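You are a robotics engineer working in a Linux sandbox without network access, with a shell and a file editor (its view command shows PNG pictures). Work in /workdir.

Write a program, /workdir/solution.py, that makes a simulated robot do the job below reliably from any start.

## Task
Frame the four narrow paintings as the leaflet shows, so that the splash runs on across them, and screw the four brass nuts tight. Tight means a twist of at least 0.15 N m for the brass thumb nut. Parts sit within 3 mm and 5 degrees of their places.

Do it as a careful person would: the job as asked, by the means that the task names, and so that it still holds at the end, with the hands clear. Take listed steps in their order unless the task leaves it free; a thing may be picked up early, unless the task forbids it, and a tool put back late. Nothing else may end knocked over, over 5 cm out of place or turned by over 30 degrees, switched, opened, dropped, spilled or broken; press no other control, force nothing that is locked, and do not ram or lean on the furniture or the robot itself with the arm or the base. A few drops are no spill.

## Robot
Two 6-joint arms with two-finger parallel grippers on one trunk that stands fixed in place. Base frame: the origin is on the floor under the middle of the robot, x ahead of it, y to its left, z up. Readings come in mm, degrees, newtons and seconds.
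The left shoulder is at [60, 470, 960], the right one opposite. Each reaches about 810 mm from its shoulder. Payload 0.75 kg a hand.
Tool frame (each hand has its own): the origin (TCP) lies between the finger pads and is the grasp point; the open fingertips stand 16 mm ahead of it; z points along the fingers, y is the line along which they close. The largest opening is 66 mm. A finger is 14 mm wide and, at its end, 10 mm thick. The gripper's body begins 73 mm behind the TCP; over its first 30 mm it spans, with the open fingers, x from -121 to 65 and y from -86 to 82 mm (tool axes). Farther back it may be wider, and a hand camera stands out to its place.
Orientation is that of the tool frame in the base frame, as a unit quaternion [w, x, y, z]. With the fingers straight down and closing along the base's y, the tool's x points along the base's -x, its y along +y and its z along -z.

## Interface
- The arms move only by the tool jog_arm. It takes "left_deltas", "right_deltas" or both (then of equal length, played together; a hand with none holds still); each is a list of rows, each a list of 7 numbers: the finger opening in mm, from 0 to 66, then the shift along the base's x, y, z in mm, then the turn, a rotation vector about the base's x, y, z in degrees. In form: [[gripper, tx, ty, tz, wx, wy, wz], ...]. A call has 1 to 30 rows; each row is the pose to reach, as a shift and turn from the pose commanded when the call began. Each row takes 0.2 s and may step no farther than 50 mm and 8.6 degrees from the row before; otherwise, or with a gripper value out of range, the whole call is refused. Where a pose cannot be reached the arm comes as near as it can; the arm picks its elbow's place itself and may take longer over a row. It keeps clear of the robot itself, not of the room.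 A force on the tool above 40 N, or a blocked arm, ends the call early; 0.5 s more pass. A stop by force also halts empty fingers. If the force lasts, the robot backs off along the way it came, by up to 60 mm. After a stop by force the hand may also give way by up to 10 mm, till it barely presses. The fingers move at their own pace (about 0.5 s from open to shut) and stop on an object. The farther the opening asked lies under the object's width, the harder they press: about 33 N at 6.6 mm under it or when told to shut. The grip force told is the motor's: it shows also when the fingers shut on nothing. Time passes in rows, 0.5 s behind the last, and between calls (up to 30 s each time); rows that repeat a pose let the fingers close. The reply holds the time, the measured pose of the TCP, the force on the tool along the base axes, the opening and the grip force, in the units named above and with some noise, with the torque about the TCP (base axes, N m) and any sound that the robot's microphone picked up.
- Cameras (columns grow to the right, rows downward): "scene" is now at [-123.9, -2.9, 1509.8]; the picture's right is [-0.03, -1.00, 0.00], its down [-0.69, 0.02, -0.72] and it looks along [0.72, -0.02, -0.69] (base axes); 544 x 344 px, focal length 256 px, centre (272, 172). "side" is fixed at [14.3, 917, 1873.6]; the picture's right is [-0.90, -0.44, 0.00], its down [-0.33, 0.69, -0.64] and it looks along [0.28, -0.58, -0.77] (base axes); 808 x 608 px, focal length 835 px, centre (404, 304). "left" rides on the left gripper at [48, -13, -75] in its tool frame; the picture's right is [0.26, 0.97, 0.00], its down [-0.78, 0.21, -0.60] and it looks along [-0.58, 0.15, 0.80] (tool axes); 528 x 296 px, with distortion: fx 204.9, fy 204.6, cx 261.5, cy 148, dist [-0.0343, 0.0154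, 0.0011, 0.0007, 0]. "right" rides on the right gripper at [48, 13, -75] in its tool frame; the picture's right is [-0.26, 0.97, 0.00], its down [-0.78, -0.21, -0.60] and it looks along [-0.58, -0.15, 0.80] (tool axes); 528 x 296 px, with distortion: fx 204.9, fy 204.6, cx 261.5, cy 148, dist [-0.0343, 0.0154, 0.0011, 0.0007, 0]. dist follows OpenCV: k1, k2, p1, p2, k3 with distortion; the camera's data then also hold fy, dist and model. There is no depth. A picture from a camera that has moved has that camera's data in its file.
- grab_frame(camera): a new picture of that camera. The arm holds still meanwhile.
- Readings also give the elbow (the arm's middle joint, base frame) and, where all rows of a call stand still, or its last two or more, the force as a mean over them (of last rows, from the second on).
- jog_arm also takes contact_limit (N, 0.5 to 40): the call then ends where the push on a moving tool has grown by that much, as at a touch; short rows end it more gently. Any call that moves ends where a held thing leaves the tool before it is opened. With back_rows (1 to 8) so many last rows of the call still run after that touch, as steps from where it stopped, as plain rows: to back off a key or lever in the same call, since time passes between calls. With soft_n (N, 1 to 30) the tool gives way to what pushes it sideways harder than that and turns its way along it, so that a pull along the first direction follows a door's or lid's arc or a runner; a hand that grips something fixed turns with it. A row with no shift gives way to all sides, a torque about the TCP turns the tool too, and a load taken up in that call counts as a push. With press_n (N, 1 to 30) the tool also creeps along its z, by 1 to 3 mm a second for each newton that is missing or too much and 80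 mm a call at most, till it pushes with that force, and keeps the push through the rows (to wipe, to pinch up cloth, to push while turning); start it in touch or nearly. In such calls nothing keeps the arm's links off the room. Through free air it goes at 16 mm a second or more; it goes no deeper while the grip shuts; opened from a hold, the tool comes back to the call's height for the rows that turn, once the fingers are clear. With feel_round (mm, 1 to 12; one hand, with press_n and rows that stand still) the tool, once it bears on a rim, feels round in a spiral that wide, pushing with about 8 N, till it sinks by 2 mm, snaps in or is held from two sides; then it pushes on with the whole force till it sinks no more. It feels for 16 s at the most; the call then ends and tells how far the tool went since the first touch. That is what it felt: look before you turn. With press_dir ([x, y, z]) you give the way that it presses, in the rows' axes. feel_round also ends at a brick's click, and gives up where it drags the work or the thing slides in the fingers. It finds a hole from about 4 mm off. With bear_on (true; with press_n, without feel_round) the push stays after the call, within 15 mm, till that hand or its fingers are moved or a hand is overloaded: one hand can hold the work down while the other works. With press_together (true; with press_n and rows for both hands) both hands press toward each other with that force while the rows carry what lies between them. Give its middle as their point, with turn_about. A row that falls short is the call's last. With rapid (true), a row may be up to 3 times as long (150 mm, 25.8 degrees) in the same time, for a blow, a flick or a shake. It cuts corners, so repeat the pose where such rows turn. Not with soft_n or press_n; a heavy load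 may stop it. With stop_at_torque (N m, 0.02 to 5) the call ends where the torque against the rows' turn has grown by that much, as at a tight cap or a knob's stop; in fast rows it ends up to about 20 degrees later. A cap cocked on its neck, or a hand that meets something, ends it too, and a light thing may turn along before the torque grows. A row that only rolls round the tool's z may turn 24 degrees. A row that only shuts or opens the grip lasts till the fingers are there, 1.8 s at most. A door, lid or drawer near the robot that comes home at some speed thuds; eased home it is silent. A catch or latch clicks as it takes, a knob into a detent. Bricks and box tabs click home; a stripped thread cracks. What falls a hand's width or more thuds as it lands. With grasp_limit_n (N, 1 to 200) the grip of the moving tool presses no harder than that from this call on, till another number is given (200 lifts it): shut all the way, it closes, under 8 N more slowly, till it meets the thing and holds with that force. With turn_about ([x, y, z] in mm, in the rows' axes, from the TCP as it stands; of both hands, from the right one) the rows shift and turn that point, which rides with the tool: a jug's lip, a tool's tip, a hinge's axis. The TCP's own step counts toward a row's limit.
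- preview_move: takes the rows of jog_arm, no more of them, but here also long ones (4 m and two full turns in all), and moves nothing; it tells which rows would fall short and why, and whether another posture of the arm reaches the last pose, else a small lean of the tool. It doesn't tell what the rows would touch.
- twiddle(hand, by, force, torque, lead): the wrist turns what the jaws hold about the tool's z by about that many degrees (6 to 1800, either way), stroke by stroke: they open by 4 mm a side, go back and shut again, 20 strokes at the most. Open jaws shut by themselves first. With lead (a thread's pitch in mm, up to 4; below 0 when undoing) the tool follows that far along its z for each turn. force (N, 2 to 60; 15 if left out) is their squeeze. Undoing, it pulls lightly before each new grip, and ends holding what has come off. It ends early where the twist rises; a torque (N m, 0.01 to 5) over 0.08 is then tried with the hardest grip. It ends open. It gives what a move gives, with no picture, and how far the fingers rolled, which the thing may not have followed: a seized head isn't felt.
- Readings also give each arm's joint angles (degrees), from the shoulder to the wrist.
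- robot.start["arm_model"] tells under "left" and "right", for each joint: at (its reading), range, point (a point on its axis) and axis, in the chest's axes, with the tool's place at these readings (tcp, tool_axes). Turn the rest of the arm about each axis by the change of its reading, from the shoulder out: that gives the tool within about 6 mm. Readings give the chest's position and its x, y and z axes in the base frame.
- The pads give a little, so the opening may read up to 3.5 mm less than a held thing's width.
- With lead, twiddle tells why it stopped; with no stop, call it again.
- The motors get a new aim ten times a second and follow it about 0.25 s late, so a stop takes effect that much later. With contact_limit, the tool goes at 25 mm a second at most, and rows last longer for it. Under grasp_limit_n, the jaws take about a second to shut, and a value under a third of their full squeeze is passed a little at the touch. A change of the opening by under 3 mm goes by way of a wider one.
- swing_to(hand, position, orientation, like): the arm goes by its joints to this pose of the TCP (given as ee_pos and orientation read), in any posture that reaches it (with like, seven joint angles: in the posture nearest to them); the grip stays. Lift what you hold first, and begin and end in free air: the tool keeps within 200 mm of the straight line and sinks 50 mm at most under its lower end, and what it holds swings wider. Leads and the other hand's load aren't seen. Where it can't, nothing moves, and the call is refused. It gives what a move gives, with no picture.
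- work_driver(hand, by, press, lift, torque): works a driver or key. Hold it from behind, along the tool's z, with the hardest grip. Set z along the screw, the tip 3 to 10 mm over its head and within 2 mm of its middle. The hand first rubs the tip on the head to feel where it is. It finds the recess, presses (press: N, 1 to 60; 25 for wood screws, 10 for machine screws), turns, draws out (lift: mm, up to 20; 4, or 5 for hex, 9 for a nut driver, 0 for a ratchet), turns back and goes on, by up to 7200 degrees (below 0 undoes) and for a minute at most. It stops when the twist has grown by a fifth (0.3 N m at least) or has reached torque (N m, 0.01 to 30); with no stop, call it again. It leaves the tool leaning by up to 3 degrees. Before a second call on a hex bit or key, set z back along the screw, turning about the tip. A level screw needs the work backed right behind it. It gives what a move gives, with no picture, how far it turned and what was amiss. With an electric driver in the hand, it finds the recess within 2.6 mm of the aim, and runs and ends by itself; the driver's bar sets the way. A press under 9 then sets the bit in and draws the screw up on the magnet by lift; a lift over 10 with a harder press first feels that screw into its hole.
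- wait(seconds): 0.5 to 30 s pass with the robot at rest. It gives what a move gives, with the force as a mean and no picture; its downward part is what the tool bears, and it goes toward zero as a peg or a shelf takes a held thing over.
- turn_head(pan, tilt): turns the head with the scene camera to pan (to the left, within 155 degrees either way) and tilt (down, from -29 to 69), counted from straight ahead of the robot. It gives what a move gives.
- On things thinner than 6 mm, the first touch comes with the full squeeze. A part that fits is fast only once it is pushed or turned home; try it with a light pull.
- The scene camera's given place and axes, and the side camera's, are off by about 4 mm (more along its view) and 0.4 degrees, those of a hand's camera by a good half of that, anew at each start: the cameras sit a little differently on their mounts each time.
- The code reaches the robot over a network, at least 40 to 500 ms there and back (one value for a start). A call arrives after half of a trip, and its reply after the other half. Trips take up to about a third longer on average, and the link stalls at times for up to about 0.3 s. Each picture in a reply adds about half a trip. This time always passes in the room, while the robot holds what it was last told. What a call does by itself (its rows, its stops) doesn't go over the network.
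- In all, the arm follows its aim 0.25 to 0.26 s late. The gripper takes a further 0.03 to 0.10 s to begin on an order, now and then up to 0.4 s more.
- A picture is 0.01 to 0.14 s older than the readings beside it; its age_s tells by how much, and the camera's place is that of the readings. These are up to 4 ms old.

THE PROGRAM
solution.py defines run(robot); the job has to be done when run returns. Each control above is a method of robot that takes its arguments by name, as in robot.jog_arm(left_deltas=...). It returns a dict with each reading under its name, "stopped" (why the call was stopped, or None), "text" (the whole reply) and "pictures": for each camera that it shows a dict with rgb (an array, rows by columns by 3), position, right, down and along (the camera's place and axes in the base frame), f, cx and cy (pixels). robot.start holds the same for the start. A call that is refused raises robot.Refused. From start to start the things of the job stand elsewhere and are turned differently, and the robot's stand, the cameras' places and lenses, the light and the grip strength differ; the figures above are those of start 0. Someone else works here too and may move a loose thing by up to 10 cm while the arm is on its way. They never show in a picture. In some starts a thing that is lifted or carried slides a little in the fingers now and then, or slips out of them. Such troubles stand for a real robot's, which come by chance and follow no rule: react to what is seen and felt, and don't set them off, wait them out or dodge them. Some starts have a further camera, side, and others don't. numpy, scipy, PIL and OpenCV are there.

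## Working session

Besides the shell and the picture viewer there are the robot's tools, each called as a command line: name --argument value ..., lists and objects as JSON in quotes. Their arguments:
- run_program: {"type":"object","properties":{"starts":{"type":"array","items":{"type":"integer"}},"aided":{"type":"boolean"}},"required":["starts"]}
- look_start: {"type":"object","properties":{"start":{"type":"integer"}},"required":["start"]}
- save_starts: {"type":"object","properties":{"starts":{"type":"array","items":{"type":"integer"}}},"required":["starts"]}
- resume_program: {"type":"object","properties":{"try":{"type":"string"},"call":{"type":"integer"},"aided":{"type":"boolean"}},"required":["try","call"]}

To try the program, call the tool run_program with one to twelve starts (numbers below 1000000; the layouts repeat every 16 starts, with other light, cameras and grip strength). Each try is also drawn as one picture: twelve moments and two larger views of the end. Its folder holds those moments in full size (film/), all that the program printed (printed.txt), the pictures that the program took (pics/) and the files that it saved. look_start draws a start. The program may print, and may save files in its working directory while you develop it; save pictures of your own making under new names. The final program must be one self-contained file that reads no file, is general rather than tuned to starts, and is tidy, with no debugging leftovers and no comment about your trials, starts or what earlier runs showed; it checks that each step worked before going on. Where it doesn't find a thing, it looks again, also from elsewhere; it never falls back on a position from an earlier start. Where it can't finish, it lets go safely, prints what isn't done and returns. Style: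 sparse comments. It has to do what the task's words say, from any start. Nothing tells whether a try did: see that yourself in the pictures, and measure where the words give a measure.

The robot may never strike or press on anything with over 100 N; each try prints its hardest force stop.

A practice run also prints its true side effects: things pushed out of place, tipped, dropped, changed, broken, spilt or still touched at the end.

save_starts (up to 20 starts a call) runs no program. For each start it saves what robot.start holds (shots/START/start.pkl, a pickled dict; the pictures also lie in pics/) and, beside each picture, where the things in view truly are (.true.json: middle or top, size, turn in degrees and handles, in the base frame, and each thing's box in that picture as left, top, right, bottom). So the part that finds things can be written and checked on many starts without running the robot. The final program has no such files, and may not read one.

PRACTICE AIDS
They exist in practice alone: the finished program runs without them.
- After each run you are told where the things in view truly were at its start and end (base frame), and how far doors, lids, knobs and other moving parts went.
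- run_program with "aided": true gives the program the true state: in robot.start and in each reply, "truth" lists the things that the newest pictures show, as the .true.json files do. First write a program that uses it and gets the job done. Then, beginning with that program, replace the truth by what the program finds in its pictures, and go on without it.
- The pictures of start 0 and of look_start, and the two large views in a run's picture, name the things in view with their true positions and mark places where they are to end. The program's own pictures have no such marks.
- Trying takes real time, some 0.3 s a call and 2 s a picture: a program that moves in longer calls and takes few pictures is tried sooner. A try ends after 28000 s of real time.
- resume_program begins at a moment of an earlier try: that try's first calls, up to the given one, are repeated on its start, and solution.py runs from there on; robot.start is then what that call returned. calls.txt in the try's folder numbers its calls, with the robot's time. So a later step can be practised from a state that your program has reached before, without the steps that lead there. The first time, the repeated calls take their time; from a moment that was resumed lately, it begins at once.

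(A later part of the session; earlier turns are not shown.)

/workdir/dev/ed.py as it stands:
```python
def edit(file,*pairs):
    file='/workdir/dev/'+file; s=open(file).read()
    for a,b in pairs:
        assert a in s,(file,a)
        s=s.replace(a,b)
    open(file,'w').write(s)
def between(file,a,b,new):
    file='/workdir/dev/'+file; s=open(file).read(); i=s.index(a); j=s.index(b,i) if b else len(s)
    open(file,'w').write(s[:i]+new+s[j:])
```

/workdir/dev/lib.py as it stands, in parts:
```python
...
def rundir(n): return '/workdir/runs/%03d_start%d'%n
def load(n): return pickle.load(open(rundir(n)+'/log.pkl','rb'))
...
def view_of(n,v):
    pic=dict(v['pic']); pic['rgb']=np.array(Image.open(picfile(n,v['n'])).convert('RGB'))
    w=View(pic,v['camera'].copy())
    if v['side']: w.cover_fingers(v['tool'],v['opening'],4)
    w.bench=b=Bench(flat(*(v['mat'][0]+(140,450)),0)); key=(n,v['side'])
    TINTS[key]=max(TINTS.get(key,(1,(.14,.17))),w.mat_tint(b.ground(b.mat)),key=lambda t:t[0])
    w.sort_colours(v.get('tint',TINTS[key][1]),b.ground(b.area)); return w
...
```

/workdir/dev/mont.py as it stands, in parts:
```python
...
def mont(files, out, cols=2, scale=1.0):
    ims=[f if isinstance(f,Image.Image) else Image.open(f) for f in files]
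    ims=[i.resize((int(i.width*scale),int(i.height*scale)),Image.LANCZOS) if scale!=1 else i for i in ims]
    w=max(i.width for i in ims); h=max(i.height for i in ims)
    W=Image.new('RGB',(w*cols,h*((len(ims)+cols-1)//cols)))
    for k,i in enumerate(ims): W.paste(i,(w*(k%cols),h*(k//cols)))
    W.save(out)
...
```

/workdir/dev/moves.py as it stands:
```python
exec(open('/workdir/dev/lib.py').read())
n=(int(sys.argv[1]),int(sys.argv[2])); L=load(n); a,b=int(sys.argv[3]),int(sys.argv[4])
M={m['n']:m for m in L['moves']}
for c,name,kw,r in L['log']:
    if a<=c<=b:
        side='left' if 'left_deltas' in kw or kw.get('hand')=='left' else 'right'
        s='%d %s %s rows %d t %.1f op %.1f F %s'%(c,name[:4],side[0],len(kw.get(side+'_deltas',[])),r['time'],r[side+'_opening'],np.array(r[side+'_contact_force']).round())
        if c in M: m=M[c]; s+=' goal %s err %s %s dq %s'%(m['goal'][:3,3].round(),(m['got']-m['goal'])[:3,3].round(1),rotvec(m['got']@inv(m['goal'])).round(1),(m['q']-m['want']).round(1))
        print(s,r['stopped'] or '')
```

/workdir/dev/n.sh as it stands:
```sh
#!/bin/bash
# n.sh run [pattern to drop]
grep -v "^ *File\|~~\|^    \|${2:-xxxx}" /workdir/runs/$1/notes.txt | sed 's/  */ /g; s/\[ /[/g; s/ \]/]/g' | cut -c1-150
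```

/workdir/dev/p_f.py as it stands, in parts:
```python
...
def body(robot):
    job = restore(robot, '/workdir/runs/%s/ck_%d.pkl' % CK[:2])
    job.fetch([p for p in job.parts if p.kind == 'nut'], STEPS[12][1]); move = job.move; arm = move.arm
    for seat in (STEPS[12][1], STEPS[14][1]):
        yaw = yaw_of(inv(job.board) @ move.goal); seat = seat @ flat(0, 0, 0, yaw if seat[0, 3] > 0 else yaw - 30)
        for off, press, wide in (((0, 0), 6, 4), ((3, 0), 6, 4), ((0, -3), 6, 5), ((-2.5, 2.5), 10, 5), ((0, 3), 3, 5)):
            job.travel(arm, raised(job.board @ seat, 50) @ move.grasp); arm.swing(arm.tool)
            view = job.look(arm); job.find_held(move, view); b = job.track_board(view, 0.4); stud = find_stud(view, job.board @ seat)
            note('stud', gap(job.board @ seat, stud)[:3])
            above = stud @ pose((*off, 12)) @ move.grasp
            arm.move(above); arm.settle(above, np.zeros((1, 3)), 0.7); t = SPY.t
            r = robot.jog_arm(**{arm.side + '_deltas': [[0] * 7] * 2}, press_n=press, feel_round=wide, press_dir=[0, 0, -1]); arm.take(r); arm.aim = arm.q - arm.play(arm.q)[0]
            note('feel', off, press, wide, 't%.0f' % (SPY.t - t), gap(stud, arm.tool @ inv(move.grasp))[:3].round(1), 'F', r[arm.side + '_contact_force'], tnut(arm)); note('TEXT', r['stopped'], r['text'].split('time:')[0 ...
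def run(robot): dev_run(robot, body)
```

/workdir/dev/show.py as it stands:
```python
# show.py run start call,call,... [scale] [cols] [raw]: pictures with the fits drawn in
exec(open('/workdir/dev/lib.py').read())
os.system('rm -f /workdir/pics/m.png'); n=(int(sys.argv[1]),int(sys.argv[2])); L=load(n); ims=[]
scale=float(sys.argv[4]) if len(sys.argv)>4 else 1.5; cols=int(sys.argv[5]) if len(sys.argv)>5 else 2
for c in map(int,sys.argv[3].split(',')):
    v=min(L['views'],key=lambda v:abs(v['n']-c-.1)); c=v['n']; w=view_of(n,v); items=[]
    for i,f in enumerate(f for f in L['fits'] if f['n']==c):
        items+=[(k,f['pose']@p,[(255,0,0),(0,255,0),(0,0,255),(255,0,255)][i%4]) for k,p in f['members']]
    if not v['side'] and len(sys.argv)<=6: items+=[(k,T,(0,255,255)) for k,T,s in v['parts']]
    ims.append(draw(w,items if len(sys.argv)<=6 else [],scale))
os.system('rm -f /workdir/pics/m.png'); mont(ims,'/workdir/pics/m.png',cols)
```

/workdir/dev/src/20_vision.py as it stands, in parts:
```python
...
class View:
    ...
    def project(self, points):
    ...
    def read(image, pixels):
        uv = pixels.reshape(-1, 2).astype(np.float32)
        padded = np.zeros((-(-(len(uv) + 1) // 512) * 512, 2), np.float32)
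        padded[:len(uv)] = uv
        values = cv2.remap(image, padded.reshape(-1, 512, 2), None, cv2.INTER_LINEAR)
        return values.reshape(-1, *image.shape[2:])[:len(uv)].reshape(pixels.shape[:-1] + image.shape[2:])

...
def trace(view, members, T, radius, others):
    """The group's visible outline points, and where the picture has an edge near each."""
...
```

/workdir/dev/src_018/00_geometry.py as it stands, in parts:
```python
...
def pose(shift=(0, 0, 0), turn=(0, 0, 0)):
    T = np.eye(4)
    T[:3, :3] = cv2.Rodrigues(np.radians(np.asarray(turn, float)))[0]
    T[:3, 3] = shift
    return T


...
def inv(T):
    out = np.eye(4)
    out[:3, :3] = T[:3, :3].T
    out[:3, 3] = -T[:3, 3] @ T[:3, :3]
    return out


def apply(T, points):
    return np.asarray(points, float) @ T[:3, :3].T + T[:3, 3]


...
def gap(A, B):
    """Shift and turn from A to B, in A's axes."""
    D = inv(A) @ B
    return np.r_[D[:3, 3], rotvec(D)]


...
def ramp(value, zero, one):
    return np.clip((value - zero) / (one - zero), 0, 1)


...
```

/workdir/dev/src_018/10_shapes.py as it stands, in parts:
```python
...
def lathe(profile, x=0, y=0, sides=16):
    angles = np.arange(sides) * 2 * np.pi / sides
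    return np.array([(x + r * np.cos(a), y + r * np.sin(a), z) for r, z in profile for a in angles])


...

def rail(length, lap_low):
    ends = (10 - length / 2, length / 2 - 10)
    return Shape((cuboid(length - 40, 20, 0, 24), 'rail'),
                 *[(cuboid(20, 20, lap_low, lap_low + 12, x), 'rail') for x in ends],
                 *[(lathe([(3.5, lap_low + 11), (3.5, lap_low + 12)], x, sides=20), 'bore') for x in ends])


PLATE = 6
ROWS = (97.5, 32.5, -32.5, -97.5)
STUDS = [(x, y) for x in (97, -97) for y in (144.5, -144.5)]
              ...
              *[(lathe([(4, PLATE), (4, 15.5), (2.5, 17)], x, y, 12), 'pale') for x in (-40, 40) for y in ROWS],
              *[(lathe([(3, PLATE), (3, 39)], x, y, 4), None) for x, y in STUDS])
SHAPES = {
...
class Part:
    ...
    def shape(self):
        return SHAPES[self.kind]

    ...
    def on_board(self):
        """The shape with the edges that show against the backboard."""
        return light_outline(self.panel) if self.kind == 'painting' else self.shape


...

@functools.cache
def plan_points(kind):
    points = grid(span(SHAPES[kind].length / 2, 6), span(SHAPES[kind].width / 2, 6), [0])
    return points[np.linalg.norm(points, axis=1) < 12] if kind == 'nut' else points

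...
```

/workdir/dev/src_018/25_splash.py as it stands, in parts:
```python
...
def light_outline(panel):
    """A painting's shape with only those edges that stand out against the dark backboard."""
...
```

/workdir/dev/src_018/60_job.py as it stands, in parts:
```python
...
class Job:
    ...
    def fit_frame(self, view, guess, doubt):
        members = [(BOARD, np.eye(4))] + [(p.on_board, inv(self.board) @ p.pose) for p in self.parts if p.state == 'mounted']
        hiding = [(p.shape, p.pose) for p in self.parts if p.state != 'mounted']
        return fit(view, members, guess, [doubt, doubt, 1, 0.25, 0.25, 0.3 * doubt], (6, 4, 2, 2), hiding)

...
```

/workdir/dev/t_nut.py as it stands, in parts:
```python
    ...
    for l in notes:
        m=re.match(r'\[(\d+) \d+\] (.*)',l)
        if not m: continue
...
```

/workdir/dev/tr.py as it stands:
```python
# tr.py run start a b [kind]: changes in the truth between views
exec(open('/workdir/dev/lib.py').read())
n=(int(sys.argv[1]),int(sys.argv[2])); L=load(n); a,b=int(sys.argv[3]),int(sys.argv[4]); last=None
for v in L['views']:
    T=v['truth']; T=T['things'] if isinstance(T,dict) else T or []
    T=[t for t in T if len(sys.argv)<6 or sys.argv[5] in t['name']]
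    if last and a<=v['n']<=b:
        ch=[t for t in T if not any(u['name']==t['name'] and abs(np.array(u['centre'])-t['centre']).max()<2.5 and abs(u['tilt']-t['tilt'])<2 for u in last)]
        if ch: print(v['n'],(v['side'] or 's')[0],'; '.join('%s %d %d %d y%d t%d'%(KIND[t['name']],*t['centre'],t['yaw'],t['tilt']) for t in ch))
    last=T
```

resume_program --try "018_start43" --call 367 --aided true

```text
start 43: the program ran to its end; ended at 613 s after 24 calls; force stops 0; side effects: fr cap1 is still touched; picture: runs/019_start43/film.png
truly, at the start (base frame, mm): frame backboard middle [403.0, 95.0, 765.0], turned -90.0 degrees; mounting block middle [313.0, -160.0, 753.0], turned -90.0 degrees; narrow painting middle [489.0, 370.0, 754.0], turned 0.0 degrees; mounting block middle [381.0, -160.0, 753.0], turned -90.0 degrees; narrow painting middle [324.0, 392.0, 754.0], turned 175.0 degrees; mounting block middle [449.0, -160.0, 753.0], turned -90.0 degrees; narrow painting middle [572.0, 370.0, 754.0], turned -180.0 degrees; mounting block middle [548.0, -144.0, 753.0], turned -122.0 degrees; narrow painting middle [406.0, 370.0, 754.0], turned 0.0 degrees; long frame rail middle [552.0, 95.0, 758.0], turned -90.0 degrees; short frame rail middle [423.0, -268.0, 758.0], turned 0.0 degrees; long frame rail middle [602.0, 95.0, 758.0], turned -90.0 degrees; short frame rail middle [430.0, -366.0, 757.0], turned -14.0 degrees; brass thumb nut middle [337.0, 578.0, 748.0], turned 165.0 degrees; brass thumb nut middle [482.0, 585.0, 748.0], turned 147.0 degrees; brass thumb nut middle [641.0, 343.0, 751.0], turned 88.0 degrees
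truly, at the end (base frame, mm): frame backboard middle [397.0, 94.0, 765.0], turned -90.0 degrees; mounting block middle [397.0, 191.0, 759.0], turned 0.0 degrees; narrow painting middle [396.0, 191.0, 763.0], turned -90.0 degrees; mounting block middle [397.0, 126.0, 759.0], turned 0.0 degrees; narrow painting middle [397.0, 126.0, 763.0], turned -90.0 degrees; mounting block middle [398.0, -4.0, 759.0], turned -180.0 degrees; narrow painting middle [398.0, 61.0, 763.0], turned -90.0 degrees; mounting block middle [398.0, 61.0, 759.0], turned -180.0 degrees; narrow painting middle [398.0, -4.0, 763.0], turned -90.0 degrees; long frame rail middle [300.0, 93.0, 764.0], turned -90.0 degrees; short frame rail middle [397.0, 238.0, 764.0], turned -180.0 degrees; long frame rail middle [495.0, 94.0, 764.0], turned -90.0 degrees; short frame rail middle [398.0, -51.0, 764.0], turned 1.0 degrees; brass thumb nut middle [337.0, 578.0, 748.0], turned 165.0 degrees; brass thumb nut middle [484.0, 247.0, 825.0], turned 107.0 degrees; brass thumb nut middle [641.0, 343.0, 751.0], turned 88.0 degrees
imensions (has 0, gufunc core with signature (n?,k),(k,m?)->(n?,m?) requires 1)

calls 24 sim 613 real 163
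```

```bash
cd /workdir && dev/n.sh 019_start43 " fit " | cut -c1-400; grep TEXT runs/019_start43/notes.txt | cut -c1-500; python dev/show.py 19 43 10,17,24 1 3 raw
```

```text
[0 0] plan nut left p0 o3 r0 c2 at [473. 585. 740.]
[3 558] plan nut left p0 o3 r0 c2 at [480. 588. 740.]
[10 567] stud [-0.71 0.46 0.]
[14 589] feel (0, 0) 6 4 t18 [-1.8 -1.9 4.6] F [10.9, -3.7, 7.2] [503 235 790] t0 [403 92 765] t0
[14 589] TEXT None 
[17 592] stud [-0.51 0.05 0.]
[21 610] feel (3, 0) 6 4 t13 [1.9 -8.9 6.7] F [8.8, -6.1, 8.0] [488 231 793] t1 [397 94 765] t0
[21 610] TEXT None 
[24 613] Traceback (most recent call last):
ValueError: matmul: Input operand 1 does not have enough dimensions (has 0, gufunc core with signature (n?,k),(k,m?)->(n?,m?) requires 1)

[14 589] TEXT None  
[21 610] TEXT None  
```

View /workdir/pics/m.png

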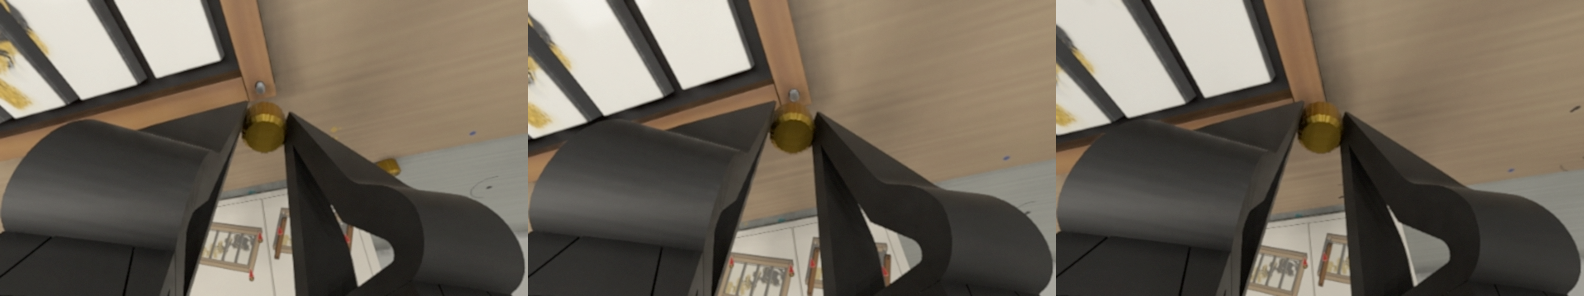

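```bash
cd /workdir && python - <<'E'
exec(open('dev/lib.py').read())
L=load((19,43))
for c,name,kw,r in L['log']:
    if 'feel_round' in kw: print(c,[l for l in r['text'].split('\n') if not l.startswith(('left_','right_','chest','head','time'))],{k:v for k,v in r.items() if not k.startswith(('left_','right_','chest','head','te'))})
E
python dev/moves.py 19 43 10 24 | cut -c1-140
```

```text
13 ["left joints allow a turn about the tool's z of: [170.0, -170.0]", 'the left tool went since the first touch: [-7.7, 1.0, -3.4]'] {'stopped': None, 'time': 589.3, "left joints allow a turn about the tool's z of": [170.0, -170.0], 'the left tool went since the first touch': [-7.7, 1.0, -3.4]}
20 ["left joints allow a turn about the tool's z of: [170.0, -170.0]", 'the left tool went since the first touch: [-8.3, -5.6, -1.0]'] {'stopped': None, 'time': 609.8, "left joints allow a turn about the tool's z of": [170.0, -170.0], 'the left tool went since the first touch': [-8.3, -5.6, -1.0]}
11 jog_ l rows 4 t 569.6 op 19.9 F [ 1. -1. -0.] goal [506. 238. 807.] err [ 0.1 -0.9  0.6] [ 0.1 -0.  -0. ] dq [ 0.1  0.  -0.2 -0.1  0.2  0
12 jog_ l rows 3 t 570.9 op 19.9 F [-1.  1. -2.] 
13 jog_ l rows 2 t 589.3 op 19.9 F [11. -4.  7.] 
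15 jog_ l rows 6 t 591.4 op 19.9 F [-4.  2. -1.] goal [506. 237. 845.] err [ -9.8   1.4 -11.8] [ 0.6  2.  -0.5] dq [ 0.2  0.5  1.5  0.4  0. 
16 swin l rows 0 t 592.2 op 19.9 F [-2.  1. -2.] 
18 jog_ l rows 4 t 595.5 op 19.9 F [ 4. -2. -2.] goal [493. 241. 808.] err [-1.   0.3 -2.5] [0.1 0.1 0.2] dq [ 0.   0.1  0.3 -0.1 -0.3  0.3]
19 jog_ l rows 3 t 596.8 op 19.9 F [ 6. -2. -1.] 
20 jog_ l rows 2 t 609.8 op 19.9 F [ 9. -6.  8.] 
22 jog_ l rows 6 t 611.8 op 19.9 F [ 0. -1. -1.] goal [491. 243. 846.] err [ -7.3   6.9 -11.7] [0.7 1.5 0.3] dq [-0.4  0.3  1.9  0.1 -0.5 -0
23 swin l rows 0 t 612.6 op 19.9 F [ 3. -1. -1.] 
```

```bash
cd /workdir && python - <<'E'
exec(open('dev/lib.py').read())
import re
for s in (3,13,36,43):
    n=(18,s); L=load(n); notes=open(rundir(n)+'/notes.txt').read().split('\n'); V={v['n']:v for v in L['views']}; kind=None; tag=''; R={c:r for c,_,_,r in L['log']}; out=''
    for l in notes:
        m=re.match(r'\[(\d+) \d+\] (.*)',l)
        if not m: continue
        c,t=int(m[1]),m[2]
        if t.startswith('plan'):
            if t.split()[1]=='nut' and kind!='p': out+='\n'
            kind='p' if t.split()[1]=='nut' else None
        elif t in('d','w'): tag=t
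        elif t[0]=='>' and kind and tag:
            kind='n'; v=V[c]; fs=[f for f in L['fits'] if f['n']==c]; b=[f for f in fs if f['members'][0][0]=='board'][-1]
            P=apply(b['pose'],[(x,y,0) for x,y in STUDS]); P=P[np.linalg.norm(P-v['tool'][:3,3],axis=1).argmin()]
            out+=' |%s %.1f cam %.1f F%.0f'%(tag,v['tool'][2,3]-791.7,v['tool'][2,3]-P[2]-45.7,R[c-1][v['side']+'_contact_force'][2]); tag=''
    print(s,re.sub('\n+','\n',out))
E
```

```text
3 
 |d 19.1 cam 16.1 F-2 |d 13.5 cam 10.4 F2 |w 10.2 cam 9.5 F2
 |d 9.9 cam 9.3 F8 |w 6.8 cam 6.1 F-1
 |d 10.8 cam 9.1 F4 |w 10.1 cam 8.5 F2

13 
 |d 18.3 cam 17.5 F-1 |d 12.4 cam 11.8 F-0 |w 9.1 cam 8.3 F6
 |d 8.3 cam 8.5 F1

36 
 |d 20.1 cam 19.4 F-0 |d 11.9 cam 11.0 F1
 |d 13.5 cam 13.2 F-1 |w 9.6 cam 9.0 F0
 |d 18.1 cam 17.4 F8 |w 17.5 cam 16.8 F5 |w 16.8 cam 16.2 F2 |w 16.4 cam 15.9 F8 |w 17.2 cam 16.6 F0 |w 16.3 cam 15.8 F3 |w 15.9 cam 15.3 F8
 |d 16.5 cam 16.4 F11 |w 16.3 cam 16.5 F8 |w 16.2 cam 15.9 F6 |w 16.0 cam 15.5 F5 |w 16.0 cam 15.5 F8 |w 16.1 cam 15.6 F3 |w 15.9 cam 15.5 F7
 |d 16.3 cam 15.8 F10 |w 16.0 cam 15.7 F5 |w 15.9 cam 15.5 F9 |w 16.2 cam 15.6 F0 |w 15.8 cam 15.3 F5 |w 16.0 cam 15.4 F7 |w 16.0 cam 15.3 F6
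43 
 |d 16.1 cam 16.6 F0 |d 8.8 cam 9.1 F4
 |d 10.0 cam 10.2 F-4
 |d 10.4 cam 9.6 F13 |w 6.9 cam 6.3 F3
```

```bash
cd /workdir && python dev/tr.py 18 43 130 140 block; python dev/tr.py 18 13 395 406 short; cat > dev/t_put.py <<'E'
exec(open('/workdir/dev/lib.py').read())
import re,collections
D=collections.defaultdict(list)
for d in sorted(glob.glob('/workdir/runs/01[78]_start*')):
    for l in open(d+'/notes.txt'):
        t=l.split('] ',1)[-1]
        if t.startswith('plan'): kind=' '.join(t.split()[1:3]).replace(' left','').replace(' right','').split('>')[0]
        if t.startswith('put ['): D[kind].append([float(x) for x in t[5:t.index(']')].split()])
for k,v in D.items(): v=np.array(v); print(k,len(v),'mean',v.mean(0),'sd',v.std(0),'max',abs(v).max(0))
E
python dev/t_put.py; python dev/show.py 18 43 138,157 1.3 2
```

```text
132 r block 400 -3 763 y179 t1
134 r block 400 -2 760 y179 t1
395 r short rail 449 -109 778 y0 t0
400 r short rail 447 -110 767 y-1 t1
404 r short rail 448 -108 764 y0 t0
block 42 mean [ 0.16 -0.03  1.31  0.04  0.78 -0.04] sd [0.76 0.24 0.79 0.3  0.95 0.13] max [2.  0.6 5.  1.  3.5 0.3]
painting 40 mean [ 0.01  0.1   1.22 -0.03 -2.06 -0.01] sd [1.44 0.46 1.72 0.17 2.46 0.21] max [2.8 1.  5.9 0.5 6.3 0.5]
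long rail 16 mean [-0.09  0.04 -0.57 -0.19 -0.37 -0.06] sd [0.82 0.6  0.78 0.57 0.37 0.19] max [2.2 1.4 2.7 1.1 1.1 0.4]
short rail 13 mean [-0.72  0.04  0.69 -0.05 -0.05  0.05] sd [1.   0.61 1.45 0.2  0.6  0.16] max [2.8 1.1 4.4 0.5 1.1 0.3]
nut 22 mean [ 0.36  0.03  1.34  0.05 -1.1   0.  ] sd [0.72 0.39 2.29 0.09 2.69 0.  ] max [2.  0.8 8.3 0.2 6.4 0. ]
```

View /workdir/pics/m.png

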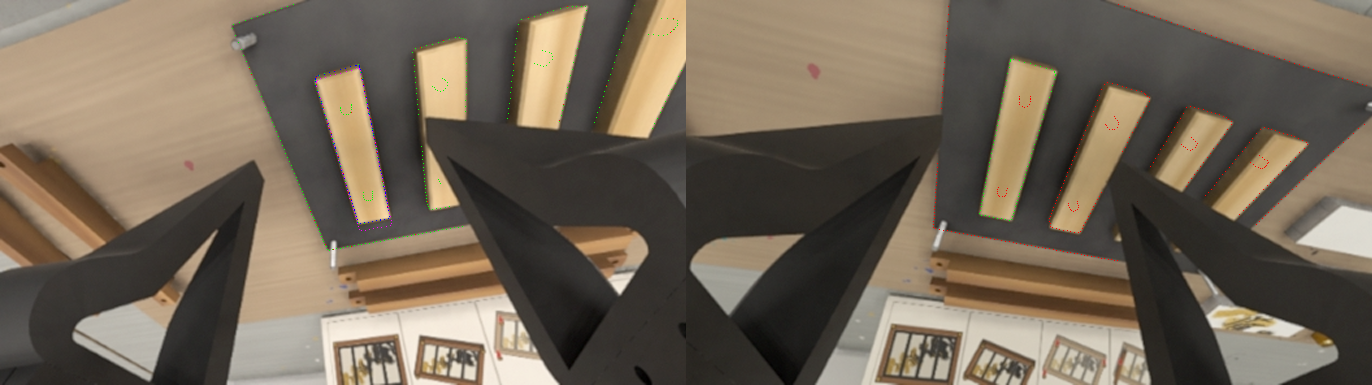

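```bash
cd /workdir && python - <<'E'
exec(open('dev/ed.py').read())
edit('src/10_shapes.py',
("""def rail(length, lap_low):
    ends = (10 - length / 2, length / 2 - 10)
""","""@functools.cache
def rail(length, lap_low, bores=True):
    ends = (10 - length / 2, length / 2 - 10)
"""),
("'bore') for x in ends])","'bore') for x in ends if bores])"),
("*[(lathe([(3, PLATE), (3, 39)], x, y, 4), None) for x, y in STUDS])","*[(lathe([(3, PLATE), (3, 38), (2.2, 39)], x, y, 12), 'steel') for x, y in STUDS])"),
("        return light_outline(self.panel) if self.kind == 'painting' else self.shape","""        if 'rail' in self.kind:
            return rail(self.shape.length, self.shape.boxes[1, 0, 2], bores=False)
        return light_outline(self.panel) if self.kind == 'painting' else self.shape"""))
E
cat > dev/t_frame.py <<'E'
exec(open('/workdir/dev/lib.py').read())
import collections,time
def parts_of(v):
    out=[]
    for k,T,st in v['parts']:
        p=Part(k,T,st)
        if k=='painting': p.panel=int(np.argmin(abs(np.array(ROWS)-(inv(v['board'])@T)[1,3])))
        out.append(p)
    return out
class J(Job):
    def __init__(s,v,w): s.board,s.parts,s.bench,s.move=v['board'],parts_of(v),w.bench,None
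if __name__=='__main__' and sys.argv[0].endswith('t_frame.py'):
  D=collections.defaultdict(list); bad=[]
  for s in map(int,sys.argv[2:]):
    n=(int(sys.argv[1]),s); L=load(n)
    for v in L['views'][::2]:
        fs=[f for f in L['fits'] if f['n']==v['n'] and f['members'][0][0]=='board']
        if not fs or not v['side'] or not v['parts']: continue
        f=max(fs,key=lambda f:f['match']); w=view_of(n,v); job=J(v,w)
        for p in job.parts:
            if p.state=='held': p.pose=[T for k,T in f['others'] if k==p.kind and np.linalg.norm(T[:3,3]-v['tool'][:3,3])<135][0]
        r=job.fit_frame(w,fs[0]['guess'],fs[0]['sigma'][0]); c=sum(p.state=='mounted' for p in job.parts)
        P=apply(f['pose'],[(x,y,35) for x,y in STUDS]); P=P[np.linalg.norm(P-v['tool'][:3,3],axis=1).argmin()]
        D[min(c//4*4 if c<8 else c//2*2,12)].append((fs[0]['match'],r.match,*(apply(r.pose@inv(f['pose']),P)-P),r.pose[2,3]-746,f['pose'][2,3]-746))
        if r.match<0.78: bad.append('%d:%d %.2f'%(s,v['n'],r.match))
  for k in sorted(D): X=np.array(D[k]); print(k,len(X),'mean',X.mean(0),'sd',X.std(0)[2:],'p10',np.percentile(X[:,:2],10,axis=0))
  print(bad)
E
time python dev/t_frame.py 18 3 13 43
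```

```text
0 34 mean [ 0.93  0.92  0.1  -0.01  0.01  0.4   0.42] sd [0.19 0.03 0.04 0.41 0.41] p10 [0.88 0.86]
4 35 mean [ 0.93  0.89  0.05  0.05 -0.03  0.6   0.64] sd [0.36 0.3  0.13 0.42 0.44] p10 [0.85 0.85]
8 25 mean [ 0.98  0.96  0.16  0.03 -0.04  0.37  0.37] sd [0.49 0.11 0.09 0.31 0.34] p10 [0.94 0.92]
10 28 mean [ 0.91  0.9   0.03 -0.08 -0.07  0.5   0.53] sd [0.12 0.31 0.32 0.44 0.43] p10 [0.86 0.85]
12 37 mean [0.87 0.87 0.02 0.06 0.01 0.64 0.66] sd [0.15 0.47 0.13 0.51 0.51] p10 [0.76 0.76]
['3:127 0.77', '3:473 0.72', '13:440 0.77', '13:445 0.78', '43:333 0.17', '43:441 0.78', '43:482 0.75', '43:528 0.75', '43:534 0.76']
real	0m29.586s
user	0m29.014s
sys	0m0.288s
```

```bash
cd /workdir && cat > dev/zoom.py <<'E'
# zoom.py run start:call ... : frame fit (present code) with the traced edges (green hit, red miss)
exec(open('/workdir/dev/t_frame.py').read())
def traced(w,members,T,others,scale,box=None):
    P,N,G,W,Ln=trace(w,members,T,2,others); uv=w.project(apply(T,P)); r=G-(uv*N).sum(1); hit=ramp(W,0.05,0.3)*ramp(abs(r),1.5,0.7)
    a=cv2.resize((255*(w.rgb/255)**.8).astype(np.uint8),None,fx=scale,fy=scale,interpolation=cv2.INTER_CUBIC)
    for u,h in zip(uv,hit): cv2.circle(a,tuple(int(x) for x in np.round((u+.5)*scale-.5)),1,(0,255,0) if h>.5 else (255,0,0),-1)
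    im=Image.fromarray(a); return im.crop([int(b*scale) for b in box]) if box else im
ims=[]; got=[]; _fit=fit
def fit(*a): r=_fit(*a); got.append((a,r)); return r
for arg in sys.argv[2:]:
    s,c=arg.split(':'); n=(int(sys.argv[1]),int(s)); L=load(n)
    v=min(L['views'],key=lambda v:abs(v['n']-int(c)-.1)); w=view_of(n,v); job=J(v,w)
    f=max((f for f in L['fits'] if f['n']==v['n'] and f['members'][0][0]=='board'),key=lambda f:f['match'])
    for p in job.parts:
        if p.state=='held': p.pose=[T for k,T in f['others'] if k==p.kind and np.linalg.norm(T[:3,3]-v['tool'][:3,3])<135][0]
    r=job.fit_frame(w,f['pose'],1); a=got[-1][0]; print(v['n'],'%.2f %.2f'%(f['match'],r.match),gap(f['pose'],r.pose))
    ims.append(traced(w,a[1],r.pose,a[5],1.7,(60,0,470,230)))
mont(ims,'/workdir/pics/m.png',2)
E
python dev/zoom.py 18 3:127 43:333 43:528 3:340
```

```text
127 0.79 0.78 [ 0.19 -0.07 -0.03  0.02  0.05 -0.07]
333 0.12 0.88 [ 1.53 -1.65  0.02  0.12  0.29 -0.38]
528 0.76 0.74 [-0.23  0.19  0.11  0.01 -0.05 -0.09]
341 0.81 0.80 [ 0.09  0.06 -0.09 -0.02 -0.03 -0.03]
```

View /workdir/pics/m.png

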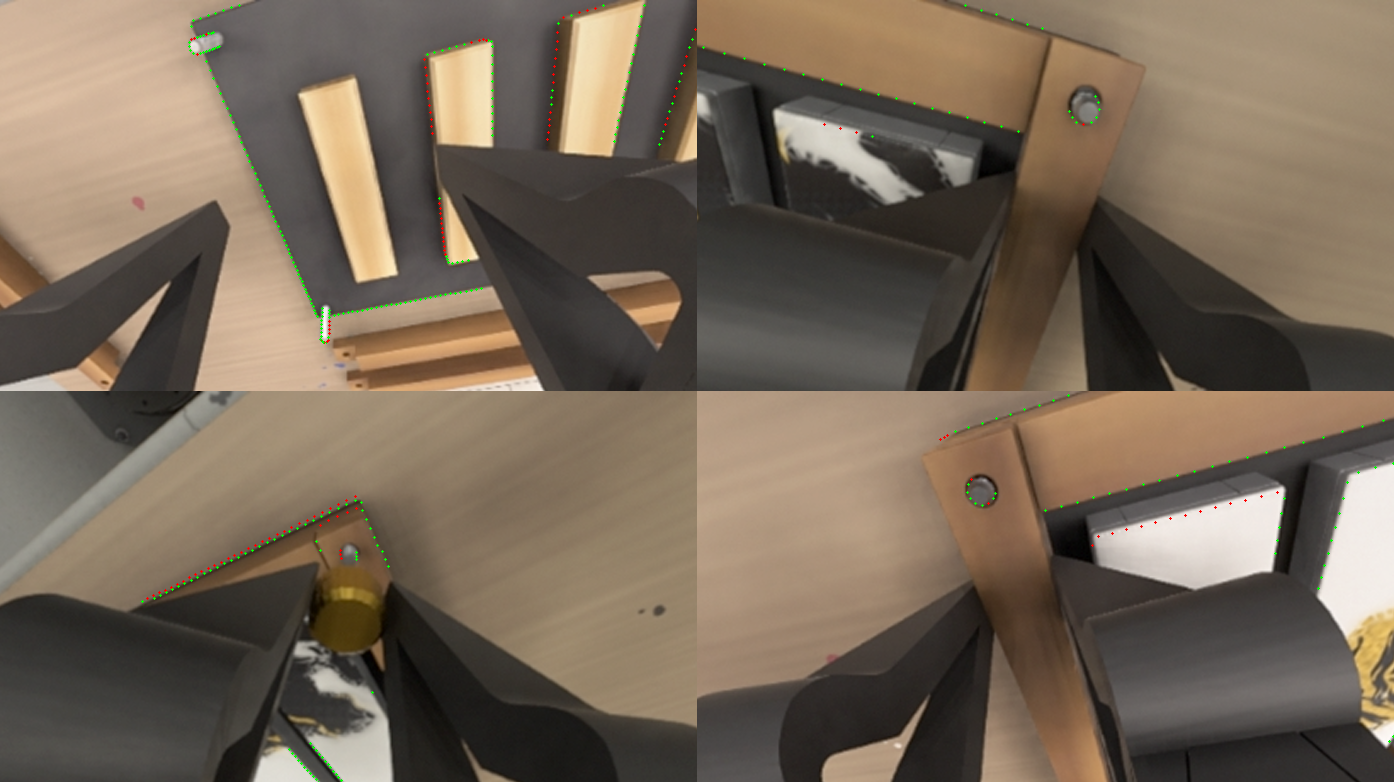

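```bash
cd /workdir; wc -l dev/src/*.py; ls dev
```

```text
   97 dev/src/00_geometry.py
  135 dev/src/10_shapes.py
  253 dev/src/20_vision.py
   41 dev/src/25_splash.py
  210 dev/src/30_arm.py
   75 dev/src/40_calibrate.py
   70 dev/src/45_bench.py
  151 dev/src/50_plan.py
  418 dev/src/60_job.py
 1450 total
art.pkl
base.py
build.sh
cam.py
ck.sh
colors.py
ed.py
fiterr.py
fitfinger.py
fitfric.py
hooks.py
jbase.py
kin.py
lib.py
mont.py
moves.py
n.sh
p_a.py
p_b.py
p_data.py
p_f.py
pnp0.py
pnp3.pkl
s.sh
show.py
showg.py
showj.py
showw.py
src
src_016
src_017
src_018
t_board.py
t_ck.py
t_frame.py
t_held.py
t_ins.py
t_local.py
t_nut.py
t_plan.py
t_put.py
t_roll.py
t_survey.py
tr.py
track0.py
wbase.py
zoom.py
```

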